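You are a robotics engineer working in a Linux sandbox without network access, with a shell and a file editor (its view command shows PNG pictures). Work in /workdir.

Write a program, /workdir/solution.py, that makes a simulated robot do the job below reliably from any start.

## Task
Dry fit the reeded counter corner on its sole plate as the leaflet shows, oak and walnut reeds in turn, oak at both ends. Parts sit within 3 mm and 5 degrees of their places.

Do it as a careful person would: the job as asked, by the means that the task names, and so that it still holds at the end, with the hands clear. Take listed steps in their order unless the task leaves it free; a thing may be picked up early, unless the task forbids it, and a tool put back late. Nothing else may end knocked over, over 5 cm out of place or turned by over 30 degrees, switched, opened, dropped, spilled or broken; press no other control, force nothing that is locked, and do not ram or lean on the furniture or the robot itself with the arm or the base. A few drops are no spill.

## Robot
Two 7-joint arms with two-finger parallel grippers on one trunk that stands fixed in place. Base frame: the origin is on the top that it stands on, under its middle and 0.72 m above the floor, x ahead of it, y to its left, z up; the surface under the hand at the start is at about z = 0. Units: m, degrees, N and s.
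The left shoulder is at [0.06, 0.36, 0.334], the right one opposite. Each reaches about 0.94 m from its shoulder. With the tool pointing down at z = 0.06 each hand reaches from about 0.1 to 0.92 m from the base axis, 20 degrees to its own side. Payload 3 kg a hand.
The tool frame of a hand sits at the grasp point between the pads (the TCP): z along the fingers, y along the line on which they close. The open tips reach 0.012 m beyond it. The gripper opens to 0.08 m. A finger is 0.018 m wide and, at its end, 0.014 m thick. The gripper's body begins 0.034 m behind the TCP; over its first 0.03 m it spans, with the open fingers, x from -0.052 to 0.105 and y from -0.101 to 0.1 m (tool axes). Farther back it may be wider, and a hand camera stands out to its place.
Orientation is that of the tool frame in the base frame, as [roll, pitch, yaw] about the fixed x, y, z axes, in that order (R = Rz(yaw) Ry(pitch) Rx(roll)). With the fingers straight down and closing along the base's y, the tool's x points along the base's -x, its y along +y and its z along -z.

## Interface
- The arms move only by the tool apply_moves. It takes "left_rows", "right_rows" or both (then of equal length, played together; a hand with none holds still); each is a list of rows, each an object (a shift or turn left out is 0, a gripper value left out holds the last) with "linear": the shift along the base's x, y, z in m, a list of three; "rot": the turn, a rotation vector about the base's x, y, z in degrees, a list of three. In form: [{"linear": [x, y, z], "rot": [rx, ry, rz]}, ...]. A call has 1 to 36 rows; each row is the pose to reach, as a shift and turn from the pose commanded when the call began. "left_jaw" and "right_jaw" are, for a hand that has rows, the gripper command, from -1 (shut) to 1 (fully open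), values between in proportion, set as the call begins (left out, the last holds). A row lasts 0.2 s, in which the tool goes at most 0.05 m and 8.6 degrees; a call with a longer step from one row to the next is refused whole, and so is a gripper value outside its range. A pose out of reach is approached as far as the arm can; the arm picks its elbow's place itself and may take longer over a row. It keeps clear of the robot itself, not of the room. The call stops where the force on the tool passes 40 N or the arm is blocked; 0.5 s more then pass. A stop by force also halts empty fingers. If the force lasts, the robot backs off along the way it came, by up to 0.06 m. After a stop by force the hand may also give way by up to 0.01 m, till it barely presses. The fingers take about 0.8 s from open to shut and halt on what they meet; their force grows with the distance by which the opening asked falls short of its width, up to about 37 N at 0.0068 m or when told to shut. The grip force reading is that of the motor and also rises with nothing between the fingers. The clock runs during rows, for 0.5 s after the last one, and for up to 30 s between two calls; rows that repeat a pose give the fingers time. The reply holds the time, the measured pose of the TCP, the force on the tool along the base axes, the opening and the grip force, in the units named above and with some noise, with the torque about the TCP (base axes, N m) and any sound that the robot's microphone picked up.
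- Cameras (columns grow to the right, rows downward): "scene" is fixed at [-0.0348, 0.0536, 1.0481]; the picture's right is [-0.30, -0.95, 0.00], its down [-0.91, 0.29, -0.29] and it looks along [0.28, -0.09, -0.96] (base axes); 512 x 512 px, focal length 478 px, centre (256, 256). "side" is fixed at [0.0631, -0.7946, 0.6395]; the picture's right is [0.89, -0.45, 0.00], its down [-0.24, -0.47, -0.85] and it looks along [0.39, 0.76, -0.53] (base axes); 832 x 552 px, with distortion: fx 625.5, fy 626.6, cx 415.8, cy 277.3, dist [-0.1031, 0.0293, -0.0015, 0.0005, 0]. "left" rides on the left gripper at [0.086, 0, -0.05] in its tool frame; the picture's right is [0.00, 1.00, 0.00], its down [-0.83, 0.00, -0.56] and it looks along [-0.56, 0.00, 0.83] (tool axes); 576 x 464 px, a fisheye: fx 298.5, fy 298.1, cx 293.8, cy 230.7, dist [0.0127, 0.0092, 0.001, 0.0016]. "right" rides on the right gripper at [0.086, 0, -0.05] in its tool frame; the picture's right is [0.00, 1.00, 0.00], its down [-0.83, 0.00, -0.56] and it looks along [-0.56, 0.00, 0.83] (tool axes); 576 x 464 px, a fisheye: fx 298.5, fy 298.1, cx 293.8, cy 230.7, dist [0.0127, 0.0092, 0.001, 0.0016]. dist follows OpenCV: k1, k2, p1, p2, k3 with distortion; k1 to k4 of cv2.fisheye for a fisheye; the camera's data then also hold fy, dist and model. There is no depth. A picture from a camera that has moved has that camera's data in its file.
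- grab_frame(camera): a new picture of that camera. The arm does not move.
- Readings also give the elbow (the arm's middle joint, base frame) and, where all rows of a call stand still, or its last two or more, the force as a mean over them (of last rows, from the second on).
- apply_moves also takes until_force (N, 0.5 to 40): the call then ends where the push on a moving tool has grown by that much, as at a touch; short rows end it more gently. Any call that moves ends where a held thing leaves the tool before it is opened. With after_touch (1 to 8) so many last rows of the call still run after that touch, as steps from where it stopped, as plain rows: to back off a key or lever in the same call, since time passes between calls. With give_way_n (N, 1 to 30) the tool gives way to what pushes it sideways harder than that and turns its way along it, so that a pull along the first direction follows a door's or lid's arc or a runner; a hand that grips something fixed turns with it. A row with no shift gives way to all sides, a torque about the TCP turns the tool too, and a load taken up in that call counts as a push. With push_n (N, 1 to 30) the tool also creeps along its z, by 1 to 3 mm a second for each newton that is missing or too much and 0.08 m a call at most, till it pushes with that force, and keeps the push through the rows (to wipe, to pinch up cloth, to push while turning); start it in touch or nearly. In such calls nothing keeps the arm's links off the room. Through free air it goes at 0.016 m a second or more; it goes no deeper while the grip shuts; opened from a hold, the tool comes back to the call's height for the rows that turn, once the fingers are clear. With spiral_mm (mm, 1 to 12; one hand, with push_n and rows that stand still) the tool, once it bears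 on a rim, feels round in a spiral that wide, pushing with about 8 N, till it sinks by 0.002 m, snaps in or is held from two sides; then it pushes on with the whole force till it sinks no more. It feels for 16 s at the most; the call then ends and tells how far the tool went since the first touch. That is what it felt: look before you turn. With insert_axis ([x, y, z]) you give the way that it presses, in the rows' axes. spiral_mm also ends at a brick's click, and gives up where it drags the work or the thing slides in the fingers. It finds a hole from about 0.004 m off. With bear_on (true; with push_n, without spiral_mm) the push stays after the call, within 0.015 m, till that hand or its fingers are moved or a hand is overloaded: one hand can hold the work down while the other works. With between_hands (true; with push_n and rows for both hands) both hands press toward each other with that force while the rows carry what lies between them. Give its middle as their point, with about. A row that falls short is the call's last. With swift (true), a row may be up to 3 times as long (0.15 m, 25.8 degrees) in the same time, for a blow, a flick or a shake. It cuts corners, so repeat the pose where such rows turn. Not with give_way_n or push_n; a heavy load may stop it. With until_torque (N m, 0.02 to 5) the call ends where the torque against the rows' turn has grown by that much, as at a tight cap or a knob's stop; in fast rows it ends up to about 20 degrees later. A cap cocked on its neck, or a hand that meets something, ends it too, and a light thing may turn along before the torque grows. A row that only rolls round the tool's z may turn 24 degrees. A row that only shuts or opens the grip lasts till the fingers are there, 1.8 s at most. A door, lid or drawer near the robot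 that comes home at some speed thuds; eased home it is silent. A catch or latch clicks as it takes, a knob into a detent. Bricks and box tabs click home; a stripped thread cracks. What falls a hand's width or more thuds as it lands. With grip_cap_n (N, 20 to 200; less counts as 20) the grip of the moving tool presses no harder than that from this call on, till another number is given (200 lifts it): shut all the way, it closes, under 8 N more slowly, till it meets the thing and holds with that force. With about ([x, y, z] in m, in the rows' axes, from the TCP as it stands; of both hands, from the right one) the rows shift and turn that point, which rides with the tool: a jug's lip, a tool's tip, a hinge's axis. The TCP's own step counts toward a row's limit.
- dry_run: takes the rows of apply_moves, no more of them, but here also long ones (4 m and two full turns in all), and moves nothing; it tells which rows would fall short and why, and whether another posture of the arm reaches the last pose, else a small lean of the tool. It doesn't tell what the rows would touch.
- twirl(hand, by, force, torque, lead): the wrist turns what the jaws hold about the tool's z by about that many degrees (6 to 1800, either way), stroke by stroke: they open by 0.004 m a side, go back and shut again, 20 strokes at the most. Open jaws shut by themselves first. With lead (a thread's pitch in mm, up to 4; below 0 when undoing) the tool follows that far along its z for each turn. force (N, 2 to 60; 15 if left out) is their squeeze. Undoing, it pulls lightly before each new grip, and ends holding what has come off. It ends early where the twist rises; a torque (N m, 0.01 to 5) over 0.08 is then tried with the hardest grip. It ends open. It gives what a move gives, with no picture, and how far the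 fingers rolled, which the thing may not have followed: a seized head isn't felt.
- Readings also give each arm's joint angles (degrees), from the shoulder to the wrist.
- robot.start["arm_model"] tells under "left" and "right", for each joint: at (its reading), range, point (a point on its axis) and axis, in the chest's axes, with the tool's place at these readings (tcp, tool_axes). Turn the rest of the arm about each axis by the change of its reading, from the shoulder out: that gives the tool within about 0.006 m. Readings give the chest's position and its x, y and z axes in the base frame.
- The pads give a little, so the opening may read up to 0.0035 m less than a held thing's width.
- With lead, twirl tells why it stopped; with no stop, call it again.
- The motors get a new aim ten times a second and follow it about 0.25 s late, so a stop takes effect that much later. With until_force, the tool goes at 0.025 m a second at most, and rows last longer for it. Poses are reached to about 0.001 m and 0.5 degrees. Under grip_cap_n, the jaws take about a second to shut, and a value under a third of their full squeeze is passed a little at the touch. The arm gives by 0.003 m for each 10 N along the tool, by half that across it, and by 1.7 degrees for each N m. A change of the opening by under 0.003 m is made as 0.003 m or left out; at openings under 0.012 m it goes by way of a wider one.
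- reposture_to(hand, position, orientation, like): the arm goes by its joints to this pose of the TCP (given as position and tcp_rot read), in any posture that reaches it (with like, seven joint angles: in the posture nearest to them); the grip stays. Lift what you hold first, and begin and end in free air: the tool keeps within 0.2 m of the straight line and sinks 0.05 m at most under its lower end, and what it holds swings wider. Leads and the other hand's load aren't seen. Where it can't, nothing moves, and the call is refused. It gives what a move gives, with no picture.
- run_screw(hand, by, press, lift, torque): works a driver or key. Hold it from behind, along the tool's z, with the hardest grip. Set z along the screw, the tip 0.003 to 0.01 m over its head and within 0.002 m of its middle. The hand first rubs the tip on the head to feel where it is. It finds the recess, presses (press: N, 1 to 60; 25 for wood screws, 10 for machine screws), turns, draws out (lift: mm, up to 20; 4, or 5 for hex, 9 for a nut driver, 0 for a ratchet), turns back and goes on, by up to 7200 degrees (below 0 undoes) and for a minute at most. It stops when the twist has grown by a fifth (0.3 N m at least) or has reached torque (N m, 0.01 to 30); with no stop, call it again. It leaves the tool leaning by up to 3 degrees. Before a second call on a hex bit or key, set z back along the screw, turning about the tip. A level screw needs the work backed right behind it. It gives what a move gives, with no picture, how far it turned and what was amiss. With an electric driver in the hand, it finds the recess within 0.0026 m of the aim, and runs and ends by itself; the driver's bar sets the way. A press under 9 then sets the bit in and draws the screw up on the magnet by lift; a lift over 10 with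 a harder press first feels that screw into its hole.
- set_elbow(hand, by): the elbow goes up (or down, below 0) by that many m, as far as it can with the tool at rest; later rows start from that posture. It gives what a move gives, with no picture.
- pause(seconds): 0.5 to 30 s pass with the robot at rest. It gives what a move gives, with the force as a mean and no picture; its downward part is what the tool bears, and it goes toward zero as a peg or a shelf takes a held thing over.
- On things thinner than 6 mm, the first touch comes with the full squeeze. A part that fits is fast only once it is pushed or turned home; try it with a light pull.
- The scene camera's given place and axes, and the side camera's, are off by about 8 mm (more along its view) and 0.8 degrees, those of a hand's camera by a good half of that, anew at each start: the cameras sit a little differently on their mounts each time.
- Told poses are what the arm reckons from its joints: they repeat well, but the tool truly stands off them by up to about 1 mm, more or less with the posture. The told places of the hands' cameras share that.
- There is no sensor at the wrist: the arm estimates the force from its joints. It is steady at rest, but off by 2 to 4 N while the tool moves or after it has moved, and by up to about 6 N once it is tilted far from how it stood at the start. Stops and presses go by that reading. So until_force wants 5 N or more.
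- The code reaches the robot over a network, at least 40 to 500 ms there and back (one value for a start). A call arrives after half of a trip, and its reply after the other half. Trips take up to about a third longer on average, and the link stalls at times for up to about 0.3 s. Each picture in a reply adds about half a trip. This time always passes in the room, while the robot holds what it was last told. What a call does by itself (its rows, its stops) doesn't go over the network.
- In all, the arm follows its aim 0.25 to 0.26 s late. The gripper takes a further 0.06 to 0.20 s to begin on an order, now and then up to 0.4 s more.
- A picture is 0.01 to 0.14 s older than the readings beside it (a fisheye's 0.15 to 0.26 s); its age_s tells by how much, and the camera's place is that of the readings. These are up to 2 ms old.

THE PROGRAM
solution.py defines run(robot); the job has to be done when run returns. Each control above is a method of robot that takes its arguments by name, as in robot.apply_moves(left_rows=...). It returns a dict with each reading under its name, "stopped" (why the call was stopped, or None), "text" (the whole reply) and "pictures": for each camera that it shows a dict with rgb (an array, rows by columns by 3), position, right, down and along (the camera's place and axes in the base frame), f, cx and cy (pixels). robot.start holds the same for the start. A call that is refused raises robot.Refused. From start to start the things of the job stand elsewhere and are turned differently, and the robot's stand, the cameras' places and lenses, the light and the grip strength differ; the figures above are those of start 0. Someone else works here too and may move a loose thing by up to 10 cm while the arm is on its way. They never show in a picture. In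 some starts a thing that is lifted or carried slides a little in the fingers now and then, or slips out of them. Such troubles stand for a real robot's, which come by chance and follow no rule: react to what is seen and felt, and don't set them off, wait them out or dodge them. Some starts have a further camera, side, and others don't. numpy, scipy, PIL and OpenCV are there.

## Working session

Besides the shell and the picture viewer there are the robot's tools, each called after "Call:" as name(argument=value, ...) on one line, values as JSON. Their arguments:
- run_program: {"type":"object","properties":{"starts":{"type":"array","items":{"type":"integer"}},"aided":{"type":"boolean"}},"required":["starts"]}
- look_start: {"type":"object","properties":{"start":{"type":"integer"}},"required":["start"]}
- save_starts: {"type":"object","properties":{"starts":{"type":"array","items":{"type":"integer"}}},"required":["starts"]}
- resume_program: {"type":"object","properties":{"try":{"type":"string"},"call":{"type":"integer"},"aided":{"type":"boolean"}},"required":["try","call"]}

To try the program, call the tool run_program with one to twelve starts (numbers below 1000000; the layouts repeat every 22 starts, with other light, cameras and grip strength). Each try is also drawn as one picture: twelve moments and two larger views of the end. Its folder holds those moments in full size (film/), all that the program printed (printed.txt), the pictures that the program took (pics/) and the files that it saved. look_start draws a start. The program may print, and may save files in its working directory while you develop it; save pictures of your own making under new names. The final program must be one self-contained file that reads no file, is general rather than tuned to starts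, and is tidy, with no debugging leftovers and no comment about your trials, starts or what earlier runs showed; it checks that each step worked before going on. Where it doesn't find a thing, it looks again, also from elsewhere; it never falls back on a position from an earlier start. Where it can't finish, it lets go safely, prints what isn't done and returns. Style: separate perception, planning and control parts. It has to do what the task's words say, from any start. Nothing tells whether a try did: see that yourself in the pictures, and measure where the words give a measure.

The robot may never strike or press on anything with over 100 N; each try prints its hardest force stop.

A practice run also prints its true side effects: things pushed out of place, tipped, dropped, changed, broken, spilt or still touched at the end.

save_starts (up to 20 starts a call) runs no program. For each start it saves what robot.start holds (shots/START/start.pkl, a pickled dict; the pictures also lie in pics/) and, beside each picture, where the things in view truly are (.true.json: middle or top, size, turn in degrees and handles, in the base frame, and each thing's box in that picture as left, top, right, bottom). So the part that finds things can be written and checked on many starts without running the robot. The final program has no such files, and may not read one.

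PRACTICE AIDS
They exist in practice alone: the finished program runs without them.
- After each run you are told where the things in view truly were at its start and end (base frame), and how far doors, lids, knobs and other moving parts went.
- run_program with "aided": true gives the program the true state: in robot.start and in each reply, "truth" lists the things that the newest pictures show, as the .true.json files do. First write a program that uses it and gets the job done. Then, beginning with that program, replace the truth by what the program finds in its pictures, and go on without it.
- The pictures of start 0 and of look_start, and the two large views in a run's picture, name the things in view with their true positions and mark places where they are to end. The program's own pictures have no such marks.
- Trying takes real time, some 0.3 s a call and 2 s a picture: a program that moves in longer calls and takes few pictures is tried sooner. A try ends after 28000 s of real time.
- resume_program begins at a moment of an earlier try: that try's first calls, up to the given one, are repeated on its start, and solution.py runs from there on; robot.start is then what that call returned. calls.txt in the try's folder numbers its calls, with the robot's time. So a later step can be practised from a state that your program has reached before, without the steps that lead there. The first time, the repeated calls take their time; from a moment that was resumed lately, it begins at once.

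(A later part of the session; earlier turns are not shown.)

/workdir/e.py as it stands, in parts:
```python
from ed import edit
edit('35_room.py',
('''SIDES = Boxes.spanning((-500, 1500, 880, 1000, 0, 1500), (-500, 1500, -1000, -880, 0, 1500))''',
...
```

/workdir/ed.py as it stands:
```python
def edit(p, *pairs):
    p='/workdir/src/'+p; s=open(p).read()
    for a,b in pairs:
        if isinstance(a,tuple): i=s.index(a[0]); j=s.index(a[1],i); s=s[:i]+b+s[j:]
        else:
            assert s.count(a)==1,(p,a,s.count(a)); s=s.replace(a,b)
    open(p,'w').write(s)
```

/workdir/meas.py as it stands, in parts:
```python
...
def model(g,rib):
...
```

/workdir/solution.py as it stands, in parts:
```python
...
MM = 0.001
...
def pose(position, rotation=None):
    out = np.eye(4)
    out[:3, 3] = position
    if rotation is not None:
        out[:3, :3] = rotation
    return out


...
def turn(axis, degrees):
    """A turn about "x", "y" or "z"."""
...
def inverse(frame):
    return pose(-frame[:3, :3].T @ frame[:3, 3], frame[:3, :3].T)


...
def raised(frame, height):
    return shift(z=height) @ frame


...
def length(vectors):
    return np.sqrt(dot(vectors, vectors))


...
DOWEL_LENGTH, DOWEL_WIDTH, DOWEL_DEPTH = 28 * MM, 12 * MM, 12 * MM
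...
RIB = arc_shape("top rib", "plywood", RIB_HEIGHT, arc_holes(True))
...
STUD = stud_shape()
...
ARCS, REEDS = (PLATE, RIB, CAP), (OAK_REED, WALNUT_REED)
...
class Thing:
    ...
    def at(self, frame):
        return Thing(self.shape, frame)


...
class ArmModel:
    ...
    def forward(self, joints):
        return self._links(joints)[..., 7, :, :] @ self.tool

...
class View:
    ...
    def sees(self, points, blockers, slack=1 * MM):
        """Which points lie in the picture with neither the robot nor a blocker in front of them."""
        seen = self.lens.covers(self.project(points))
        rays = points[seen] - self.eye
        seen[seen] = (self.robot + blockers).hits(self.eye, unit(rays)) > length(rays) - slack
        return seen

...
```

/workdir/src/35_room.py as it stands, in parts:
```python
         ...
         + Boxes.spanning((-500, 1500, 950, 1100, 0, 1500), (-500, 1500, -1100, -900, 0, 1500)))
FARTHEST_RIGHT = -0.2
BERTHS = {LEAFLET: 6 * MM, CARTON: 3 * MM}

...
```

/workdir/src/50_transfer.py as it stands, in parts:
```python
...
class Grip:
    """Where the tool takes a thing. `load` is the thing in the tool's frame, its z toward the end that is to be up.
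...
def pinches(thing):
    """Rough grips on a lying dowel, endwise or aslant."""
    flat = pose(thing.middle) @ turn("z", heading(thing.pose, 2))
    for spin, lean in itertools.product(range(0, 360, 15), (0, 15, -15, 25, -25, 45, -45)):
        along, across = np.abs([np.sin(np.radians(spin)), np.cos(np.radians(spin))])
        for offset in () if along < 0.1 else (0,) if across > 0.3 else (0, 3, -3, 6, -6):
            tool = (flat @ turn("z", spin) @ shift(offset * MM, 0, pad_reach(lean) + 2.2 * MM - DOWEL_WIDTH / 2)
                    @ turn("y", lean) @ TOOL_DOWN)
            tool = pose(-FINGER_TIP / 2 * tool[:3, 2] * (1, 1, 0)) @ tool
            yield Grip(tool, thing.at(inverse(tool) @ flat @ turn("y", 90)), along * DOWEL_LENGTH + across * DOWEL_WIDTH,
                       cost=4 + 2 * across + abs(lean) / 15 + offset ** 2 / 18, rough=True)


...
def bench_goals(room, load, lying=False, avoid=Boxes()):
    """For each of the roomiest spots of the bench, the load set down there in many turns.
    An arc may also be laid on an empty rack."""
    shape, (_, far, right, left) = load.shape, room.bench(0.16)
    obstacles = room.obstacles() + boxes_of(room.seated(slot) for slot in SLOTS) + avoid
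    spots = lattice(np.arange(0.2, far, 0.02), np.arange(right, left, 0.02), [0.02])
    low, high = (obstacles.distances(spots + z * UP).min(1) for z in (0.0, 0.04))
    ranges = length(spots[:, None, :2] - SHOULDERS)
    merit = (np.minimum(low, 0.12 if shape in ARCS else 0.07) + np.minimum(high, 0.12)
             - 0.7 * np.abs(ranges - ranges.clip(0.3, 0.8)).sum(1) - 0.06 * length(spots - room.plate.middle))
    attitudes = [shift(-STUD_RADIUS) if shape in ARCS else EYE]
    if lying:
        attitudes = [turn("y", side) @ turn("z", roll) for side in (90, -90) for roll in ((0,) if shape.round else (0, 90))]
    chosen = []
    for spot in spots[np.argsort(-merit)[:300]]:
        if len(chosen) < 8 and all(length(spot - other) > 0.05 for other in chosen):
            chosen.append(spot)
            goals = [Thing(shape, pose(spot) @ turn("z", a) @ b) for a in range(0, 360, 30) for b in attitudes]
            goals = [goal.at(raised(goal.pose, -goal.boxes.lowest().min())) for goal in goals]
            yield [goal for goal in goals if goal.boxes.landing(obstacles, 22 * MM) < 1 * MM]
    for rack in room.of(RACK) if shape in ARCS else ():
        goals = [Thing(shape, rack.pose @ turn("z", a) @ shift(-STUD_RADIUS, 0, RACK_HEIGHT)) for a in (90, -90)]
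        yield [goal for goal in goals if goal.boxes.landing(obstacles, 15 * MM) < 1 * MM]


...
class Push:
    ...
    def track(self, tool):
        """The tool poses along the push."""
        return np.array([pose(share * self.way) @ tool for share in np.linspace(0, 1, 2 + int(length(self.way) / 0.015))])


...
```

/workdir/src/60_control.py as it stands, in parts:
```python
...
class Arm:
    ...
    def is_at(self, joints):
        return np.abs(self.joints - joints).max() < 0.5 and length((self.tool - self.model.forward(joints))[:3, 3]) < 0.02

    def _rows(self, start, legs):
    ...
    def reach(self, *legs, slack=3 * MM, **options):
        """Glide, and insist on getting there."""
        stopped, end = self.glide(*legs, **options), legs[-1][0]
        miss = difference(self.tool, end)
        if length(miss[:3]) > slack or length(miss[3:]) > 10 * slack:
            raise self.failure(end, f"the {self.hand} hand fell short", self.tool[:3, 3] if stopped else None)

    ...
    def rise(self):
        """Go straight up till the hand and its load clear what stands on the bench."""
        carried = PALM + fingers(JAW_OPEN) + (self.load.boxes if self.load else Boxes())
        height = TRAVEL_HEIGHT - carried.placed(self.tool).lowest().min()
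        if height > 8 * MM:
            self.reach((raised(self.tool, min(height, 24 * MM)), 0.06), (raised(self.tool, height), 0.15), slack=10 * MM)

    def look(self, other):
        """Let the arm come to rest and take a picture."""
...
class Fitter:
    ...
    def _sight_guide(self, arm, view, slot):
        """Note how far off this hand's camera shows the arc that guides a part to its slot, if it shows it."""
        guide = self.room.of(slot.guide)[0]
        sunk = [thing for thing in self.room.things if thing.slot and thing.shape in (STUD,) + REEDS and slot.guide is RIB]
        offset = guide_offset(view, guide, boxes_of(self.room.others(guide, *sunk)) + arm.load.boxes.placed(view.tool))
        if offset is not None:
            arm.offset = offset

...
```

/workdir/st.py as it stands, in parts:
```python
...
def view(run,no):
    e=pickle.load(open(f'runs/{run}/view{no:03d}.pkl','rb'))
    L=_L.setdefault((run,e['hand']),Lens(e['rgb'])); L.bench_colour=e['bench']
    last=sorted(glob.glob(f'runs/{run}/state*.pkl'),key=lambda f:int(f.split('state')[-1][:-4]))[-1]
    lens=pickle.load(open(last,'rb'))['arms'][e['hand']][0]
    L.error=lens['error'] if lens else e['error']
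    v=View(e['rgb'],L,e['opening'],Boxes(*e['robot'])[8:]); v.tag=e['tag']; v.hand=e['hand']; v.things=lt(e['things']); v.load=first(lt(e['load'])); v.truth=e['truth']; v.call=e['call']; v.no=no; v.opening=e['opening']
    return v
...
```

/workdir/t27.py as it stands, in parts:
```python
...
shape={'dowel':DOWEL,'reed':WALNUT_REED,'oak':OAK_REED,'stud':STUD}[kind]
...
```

```bash
cd /workdir && cat src/30_search.py
```

```text
# =============================================================================
# Perception: finding things
# =============================================================================

class Evidence:
    """For each cell of a block of space, how well the views agree that a material not yet accounted for fills it."""

    def __init__(self, depths, known, material, low, high, step):
        self.low, self.step, self.known = low, step, known
        self.maps = [(view, depth, *self._ballot(view, depth, material)) for view, depth in depths.items()]
        self.values = np.zeros(np.ceil((high - low) / step).astype(int) + 2, np.float32)
        self.strides = np.array(self.values.strides) // self.values.itemsize
        coarse = np.zeros(self.values.shape, bool)
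        coarse[::2, ::2, ::2] = True
        self._fill(coarse)
        self._fill(maximum_filter(self.values > 0.2, 3) & ~coarse)

    @staticmethod
    def _ballot(view, depth, material):
        """Each pixel's vote and its weight, which is low where another thing may be the cause of what it shows."""
        colours = view.image[::2, ::2]
        like = view.likeness(material, colours)
        tall = np.max([view.likeness(other, colours) for other in ("oak", "walnut", "plywood")], 0)
        return like, like * np.where(np.isfinite(depth), 0.4, 1.0) + (1 - like) * (1 - 0.7 * tall)

    def _fill(self, chosen):
        cells = np.argwhere(chosen)
        cells = cells[cells[:, 2] * self.step + self.low[2] > 0]
        for some in np.array_split(cells, 1 + len(cells) // 20000):
            points = some * self.step + self.low
            values = self._poll(points)
            likely = np.flatnonzero(values > 0.1)
            near = self.known[self.known.distances(points[likely[::16]]).min(0, initial=1.0) < 0.04]
            values[likely] *= near.distances(points[likely]).min(1, initial=1.0) > 3 * MM
            self.values[tuple(some.T)] = values

    def _poll(self, points):
        votes, voters = np.zeros(len(points)), np.full(len(points), 0.4)
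        for view, depth, likes, weights in self.maps:
            index = np.flatnonzero(voters - 4 * votes < 2.0)
            pixels = view.project(points[index])
            inside = view.lens.covers(pixels)
            index, (column, row) = index[inside], np.rint(pixels[inside] / 2).astype(int).T
            away = length(points[index] - view.eye)
            weight = weights[row, column] * np.minimum(1.0, (0.45 / away) ** 2) * (depth[row, column] > away - 4 * MM)
            votes[index] += weight * likes[row, column]
            voters[index] += weight
        return votes / voters

    def seeds(self, height, border, stride):
        """The cells at a height, and not within a border, where the material may well be."""
        level, rim = round((height - self.low[2]) / self.step), int(border / self.step) + 1
        cells = rim + stride * np.argwhere(self.values[rim:-rim:stride, rim:-rim:stride, level] > 0.3)
        return np.c_[cells, np.full(len(cells), level)]

    def about(self, cells, offsets):
        """The mean evidence at the offsets from each of the cells."""
        index = (cells @ self.strides)[:, None] + np.rint(offsets / self.step).astype(int) @ self.strides
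        return self.values.take(index, mode="clip").mean(1)


def plain_attitudes(shape):
    """The ways in which a thing may rest on the bench at the origin."""
    width, thickness, height = shape.size
    if shape not in BARS:
        limit = 180 if shape in ARCS else 40 if shape is LEAFLET else 90
        return [turn("z", a) for a in range(-limit, limit, 4)]
    headings, rolls = ((0,), (0,)) if shape.round else (range(0, 180, 15), (0, 90))
    return ([shift(z=height / 2 + RACK_FLOOR * (shape in REEDS)) @ turn("z", a) for a in headings]
            + [shift(z=(width if roll else thickness) / 2) @ turn("z", a) @ turn("x", 90) @ turn("z", roll)
               for roll in rolls for a in range(0, 180, 10)])


def awkward_attitudes(shape):
    """The ways in which a thing may lie on others or lean against them."""
    _, thickness, height = shape.size
    if shape in ARCS:
        return [shift(z=z * MM) @ turn("z", a) @ shift(STUD_RADIUS) @ turn("y", pitch) @ turn("x", roll)
                @ shift(-STUD_RADIUS)
                for z, tilts in ((12, ((6, 0), (-6, 0), (0, 15), (0, -15))), (26, ((0, 0), (12, 0), (-12, 0))),
                                 (55, ((24, 0), (-24, 0))), (110, ((0, 0),)))
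                for roll, pitch in tilts for a in range(0, 360, 6)]
    return [shift(z=z) @ turn("z", a) @ turn("x", 90 - slope) @ turn("z", roll)
            for z in np.arange(thickness / 2 + 7 * MM, 0.135, 7 * MM) for slope in (0, 15, 30, 45, 60, 75, 90)
            for roll in ((0,) if shape.round else (0, 90)) for a in range(0, 360 if 0 < slope < 90 else 180, 12)
            if z > 0.45 * height * np.sin(np.radians(slope))]


def guesses(depths, known, shape, attitudes, region):
    """Poses, the likeliest first, at which a shape covers its material and is not surrounded by it."""
    heights = np.array([carry(attitude, np.r_[shape.skin, shape.halo])[:, 2] for attitude in attitudes])
    border = length(shape.halo - shape.skin[0]).max()
    low, high = np.array(region[0::2]), np.array(region[1::2])
    evidence = Evidence(depths, known, shape.material, np.r_[low - border, heights.min()],
                        np.r_[high + border, heights.max()], 3 * MM if shape in BARS + ARCS else 8 * MM)
    outward = unit(shape.halo - shape.skin[length(shape.halo[:, None] - shape.skin).argmin(1)])
    seeds, frames, scores = {}, [], []
    for attitude in attitudes:
        skin, halo = carry(attitude, shape.skin), carry(attitude, shape.halo[outward @ attitude[2, :3] > -0.5])
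        level = round(skin[0, 2], 3)
        if level not in seeds:
            seeds[level] = evidence.seeds(level, border, 1 if shape in BARS else 2)
        cover = evidence.about(seeds[level], skin - skin[0])
        cells, cover = seeds[level][cover > 0.3], cover[cover > 0.3]
        score = cover - 0.6 * evidence.about(cells, halo - skin[0])
        for k in np.argsort(-score)[:max(10, 6000 // len(attitudes))]:
            frames.append(pose((cells[k] * evidence.step + evidence.low - skin[0]) * (1, 1, 0)) @ attitude)
            scores.append(score[k])
    return [frames[k] for k in np.argsort(scores)[::-1] if scores[k] > 0.15]


def mismatch(one, other):
    """How far two things of one shape are from filling the same room."""
    points, others = carry(one.pose, one.shape.skin), carry(other.pose, other.shape.skin)
    return length(points[:, None] - others).min(1).max()


def telling_views(views, thing, blockers, count=6):
    """The views that show a thing best: near and little hidden."""
    skin = carry(thing.pose, thing.shape.skin)
    worth = np.array([view.sees(skin, blockers).mean() ** 2 / length(thing.middle - view.eye) for view in views])
    return [views[k] for k in np.argsort(-worth)[:count] if worth[k] > 0.15 * worth.max()]


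def colour_match(views, material, points, blockers):
    """How much those of the points that the views show look like a material."""
    likes = [view.likeness(material, view.colours(points[view.sees(points, blockers)])) for view in views]
    return sum(like.sum() for like in likes) / max(1, sum(len(like) for like in likes))


def set_down(thing, others):
    """A thing that all but rests flat on the bench or on a rack's floor is made to do so."""
    axes = thing.pose[:3, :3].T
    if thing.shape.round and thing.lying:
        start, end = axes[2], unit(axes[2] * (1, 1, 0))
    else:
        start = axes[np.abs(axes[:, 2]).argmax()]
        end = UP * np.sign(start[2])
    flat = thing.at(tipped(thing.pose, thing.middle, start, end))
    foot = flat.boxes.lowest().min()
    below = thing.middle[None] * (1, 1, 0) + 2 * MM * UP
    bearers = [other.shape for other in others if other.boxes.distances(below).min() == 0]
    floor = RACK_FLOOR if bearers else 0.0
    if start @ end < np.cos(np.radians(3.5)) or abs(foot - floor) > 7 * MM or set(bearers) - {RACK}:
        return thing
    return flat.at(raised(flat.pose, floor - foot))


def examine(views, thing, others, doubt):
    """Fit a thing to several views: as it rests where that explains them, or else in any pose."""
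    blockers, thing = boxes_of(others), set_down(thing, others)
    views = telling_views(views, thing, blockers)
    fit = fit_pose(views, thing, blockers, resting(doubt, 12), doubt)
    if thing.shape in LOOSE and len(views) > 1 and 0.3 < fit.support < 0.93:
        free = fit_pose(views, thing.at(fit.pose), blockers, (6 * MM,) * 3 + (10,) * 3, doubt)
        free = fit_pose(views, thing.at(free.pose), blockers, (3 * MM,) * 3 + (5,) * 3, doubt / 2)
        if free.support > fit.support + 0.05 and thing.at(free.pose).boxes.lowest().min() > -4 * MM:
            fit = replace(free, pose=set_down(thing.at(free.pose), others).pose)
    colour = colour_match(views, thing.shape.material, carry(fit.pose, thing.shape.skin), blockers)
    return Fit(fit.pose, fit.support * ramp(colour, 0.15, 0.6), fit.count)


def least_support(shape):
    """The share of its edges that must be borne out for a thing to count as seen."""
    return 0.6 if shape in BARS else 0.25 if shape is LEAFLET else 0.45


def is_gone(views, thing, others):
    """Whether views that would show a thing well don't bear it out."""
    skin, blockers = carry(thing.pose, thing.shape.skin), boxes_of(others)
    views = [view for view in views if view.sees(skin, blockers).mean() > 0.7 and length(thing.middle - view.eye) < 0.55]
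    return len(views) > 1 and not examine(views, thing, others, 4 * MM).holds(0.45)


def belies(view, thing, others):
    """Whether a view misses edges that it should show of a thing."""
    fit = fit_pose([view], thing, boxes_of(others), resting(2 * MM, 3), 3 * MM)
    return fit.count > 15 and fit.support < 0.3


def is_there(views, thing, others):
    """Whether views bear a thing out just where it is supposed to be."""
    fit = examine(views, thing, others, 3 * MM)
    return fit.holds(least_support(thing.shape)) and mismatch(thing, thing.at(fit.pose)) < 2.5 * MM


def as_it_stands(views, part, others):
    """A part that is in its slot, or else the loose reed whose top shows that its foot has missed the sole plate's hole."""
    proud = part.at(raised(part.pose, REED_DEPTH))
    blockers = boxes_of(others) + part.boxes.grown(3 * MM)
    if part.shape in REEDS and fit_pose(views, proud, blockers, (1.5 * MM,) * 3 + (1,) * 3, 3 * MM).holds(0.75):
        return proud
    return part


def overlaps(thing, others):
    """Whether a thing takes room that one of the others has; holes aside."""
    solid = [other for other in others if not (thing.shape in BARS and lean_of(thing.pose) < 30
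                                               and other.shape in ARCS + (RACK,))
             and not (thing.shape in ARCS and other.slot)]
    return thing.boxes.gap(boxes_of(solid)) < -6 * MM


def floats(thing, others):
    """Whether a dowel, which a bit of another part can pass for, has nothing under it."""
    under = boxes_of(others).distances(thing.middle[None] + lattice([0], [0], [-10 * MM, -18 * MM])).min(initial=1.0)
    return thing.shape is DOWEL and thing.middle[2] > 20 * MM and under > 2 * MM


class Search:
    """Finds things in a set of views; what is known already is taken to hide and to explain what lies there."""

    def __init__(self, views, known):
        self.views, self.known = views, list(known)
        self.depths = {view: view.depths(view.robot + boxes_of(known)) for view in views}

    def _accept(self, thing):
        self.known.append(thing)
        for view, depth in self.depths.items():
            np.minimum(depth, view.depths(thing.boxes), out=depth)

    def _candidates(self, shape, attitudes, region, count):
        """Things of a shape that might be there, a few for each place and no two of them alike."""
        chosen, middles, apart = [], np.zeros((0, 3)), 7 * MM if shape in BARS + ARCS else 16 * MM
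        for frame in guesses(self.depths, boxes_of(self.known), shape, attitudes, region):
            thing, middle = Thing(shape, frame), carry(frame, shape.skin.mean(0))
            near = np.flatnonzero(length(middles - middle) < max(shape.size[0], 20 * MM))
            if len(near) < 3 and all(mismatch(thing, chosen[k]) > apart for k in near):
                chosen, middles = chosen + [thing], np.r_[middles, [middle]]
                yield thing
            if len(chosen) == count:
                return

    def _round(self, shape, attitudes, region, wanted, support):
        rated = []
        for thing in self._candidates(shape, attitudes, region, 3 * wanted + 30):
            sure = [other for rating, other in rated if rating > 0.8]
            if len(sure) == wanted:
                break
            if not overlaps(thing, self.known + sure):
                fit = examine(self.views, thing, self.known, 7 * MM if shape in BARS else 12 * MM)
                if fit.holds(support):
                    rated.append((fit.support, thing.at(fit.pose)))
        found = []
        for _, thing in sorted(rated, key=lambda pair: -pair[0]):
            if len(found) < wanted and not overlaps(thing, self.known) and not floats(thing, self.known):
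                self._accept(thing)
                found.append(thing)
        return found

    def find(self, shape, wanted, region, awkward=False):
        """Up to so many things of a shape within (x0, x1, y0, y1)."""
        attitudes = awkward_attitudes(shape) if awkward else plain_attitudes(shape)
        found = []
        while len(found) < wanted:
            more = self._round(shape, attitudes, region, wanted - len(found), least_support(shape))
            if not more:
                break
            found += more
        return found

    def rough_plate(self, region):
        """The sole plate, before the cameras are calibrated: the bored arc that has no dowel holes."""
        unbored = np.array([on_arc(DOWEL_RADIUS, a, PLATE_HEIGHT)[:3, 3] for a in DOWEL_ANGLES])
        best, best_rating = None, 0.35
        for thing in self._candidates(PLATE, plain_attitudes(PLATE), region, 9):
            views = telling_views(self.views, thing, Boxes(), 3)
            fits = [fit_pose([view], thing, Boxes(), (0.02, 0.02, 0.006, 1, 1, 5), 12 * MM) for view in views]
            rating = sum(fit.support * colour_match([view], "plywood", carry(fit.pose, unbored), Boxes())
                         for view, fit in zip(views, fits)) / 3
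            if rating > best_rating:
                best, best_rating = thing.at(fit_pose(views, thing, Boxes(), resting(0.02, 5), 12 * MM).pose), rating
        return best


# =============================================================================
# Perception: parts in the hand and in their slots
# =============================================================================

def fit_load(view, load):
    """Where a load sits in the tool's frame. Between the pads it can slide, and pivot about the closing line.

    The held cap shows neither holes nor ends, so it is taken to have kept its place along its arc. A dowel shows
    only its two ends and lies along the whole of the pads, so it is taken to slide down at the most.
    """
    sideways = (0,) if load.shape in (CAP, DOWEL) else (0, 5, -5)
    pivots = (0,) if load.shape is DOWEL else (0, 5, -5, 10, -10, 16, -16, 24, -24)
    freedom = (3 * MM if any(sideways) else 0.1 * MM, 0.5 * MM, 3 * MM, 0.7, 5 if any(pivots) else 0.1, 0.7)
    frame = view.tool @ turn("y", np.degrees(np.arctan2(-view.tool[2, 0], -view.tool[2, 2])))

    def from_guess(pivot, across, down):
        moved = frame @ shift(across * MM, 0, down * MM) @ turn("y", pivot) @ inverse(frame)
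        return fit_pose([view], load.at(moved @ view.tool @ load.pose), Boxes(), freedom, 4 * MM, frame)

    best = from_guess(0, 0, 0)
    if not best.holds(0.8):
        guesses = itertools.product(pivots, sideways, (0, 6, 12))
        best = max([best] + [from_guess(*guess) for guess in guesses],
                   key=lambda fit: (fit.support + 0.1 * (fit is best)) * (fit.count > 8))
    return Fit(inverse(view.tool) @ best.pose, best.support, best.count)


def guide_offset(view, guide, blockers):
    """The small motion from where a fixed arc is taken to be to where a view shows it, or None."""
    fit = fit_pose([view], guide, blockers, (2 * MM, 2 * MM, 1.5 * MM, 0.15, 0.15, 0.7), 3 * MM)
    return fit.pose @ inverse(guide.pose) if fit.holds(0.6) and fit.count > 60 else None


def is_seated(view, part, blockers):
    """Whether a view shows a part down in its slot rather than perched on it."""
    freedom = (1 * MM, 1 * MM, 3 * MM, 1.5, 1.5, 1.5)
    home, proud = (fit_pose([view], part.at(raised(part.pose, height)), blockers, freedom, 3 * MM)
                   for height in (0.0, part.slot.entry))
    return home.holds(max(0.4, proud.support - 0.1)) and mismatch(part, part.at(home.pose)) < 3.5 * MM
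```

```bash
cd /workdir && pkill -f t27.py; tail -3 o1.txt o2.txt | cut -c1-170; python3 - <<'E'
from ed import edit
edit('30_search.py',
("""    views = [view for view in views if view.sees(skin, blockers).mean() > 0.7 and length(thing.middle - view.eye) < 0.55]
""","""    views = [view for view in views
             if view.sees(skin, blockers).mean() > 0.7 and length(thing.middle - view.eye) < 0.55]
"""),
('''"""A part that is in its slot, or else the loose reed whose top shows that its foot has missed the sole plate's hole."""''',
 '''"""A part that is in its slot, or else a loose reed that stands proud because its foot has missed its hole."""'''))
edit('50_transfer.py',
("""            yield Grip(tool, thing.at(inverse(tool) @ flat @ turn("y", 90)), along * DOWEL_LENGTH + across * DOWEL_WIDTH,
                       cost=4 + 2""","""            yield Grip(tool, thing.at(inverse(tool) @ flat @ turn("y", 90)),
                       along * DOWEL_LENGTH + across * DOWEL_WIDTH,
                       cost=4 + 2"""),
("""        attitudes = [turn("y", side) @ turn("z", roll) for side in (90, -90) for roll in ((0,) if shape.round else (0, 90))]
""","""        attitudes = [turn("y", side) @ turn("z", roll)
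                     for side in (90, -90) for roll in ((0,) if shape.round else (0, 90))]
"""),
("""        return np.array([pose(share * self.way) @ tool for share in np.linspace(0, 1, 2 + int(length(self.way) / 0.015))])
""","""        shares = np.linspace(0, 1, 2 + int(length(self.way) / 0.015))
        return np.array([pose(share * self.way) @ tool for share in shares])
"""))
edit('60_control.py',
("""        return np.abs(self.joints - joints).max() < 0.5 and length((self.tool - self.model.forward(joints))[:3, 3]) < 0.02
""","""        miss = length((self.tool - self.model.forward(joints))[:3, 3])
        return np.abs(self.joints - joints).max() < 0.5 and miss < 20 * MM
"""),
("""            self.reach((raised(self.tool, min(height, 24 * MM)), 0.06), (raised(self.tool, height), 0.15), slack=10 * MM)
""","""            self.reach((raised(self.tool, min(height, 24 * MM)), 0.06), (raised(self.tool, height), 0.15),
                       slack=10 * MM)
"""),
("""        sunk = [thing for thing in self.room.things if thing.slot and thing.shape in (STUD,) + REEDS and slot.guide is RIB]
""","""        sunk = [thing for thing in self.room.things
                if thing.slot and thing.shape in (STUD,) + REEDS and slot.guide is RIB]
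"""))
edit('35_room.py',
("FARTHEST_RIGHT = -0.2\n","# Until the sole plate is found, the partition is taken to be as near as it can be.\nFARTHEST_RIGHT = -0.2\n"))
E
./build.sh final; awk 'length>120' solution.py | wc -l; python3 -c "import solution"; python3 - <<'E'
import ast,re
src=open('/workdir/solution.py').read(); t=ast.parse(src)
names=[n.name for n in ast.walk(t) if isinstance(n,(ast.FunctionDef,ast.ClassDef))]+[x.id for n in t.body if isinstance(n,ast.Assign) for tt in n.targets for x in ast.walk(tt) if isinstance(x,ast.Name)]
print([n for n in set(names) if len(re.findall(r'\b'+n+r'\b',src))<2])
E
```

```text
0
['__getitem__', '__len__', '__add__', 'run']
tail: option used in invalid context -- 3
```

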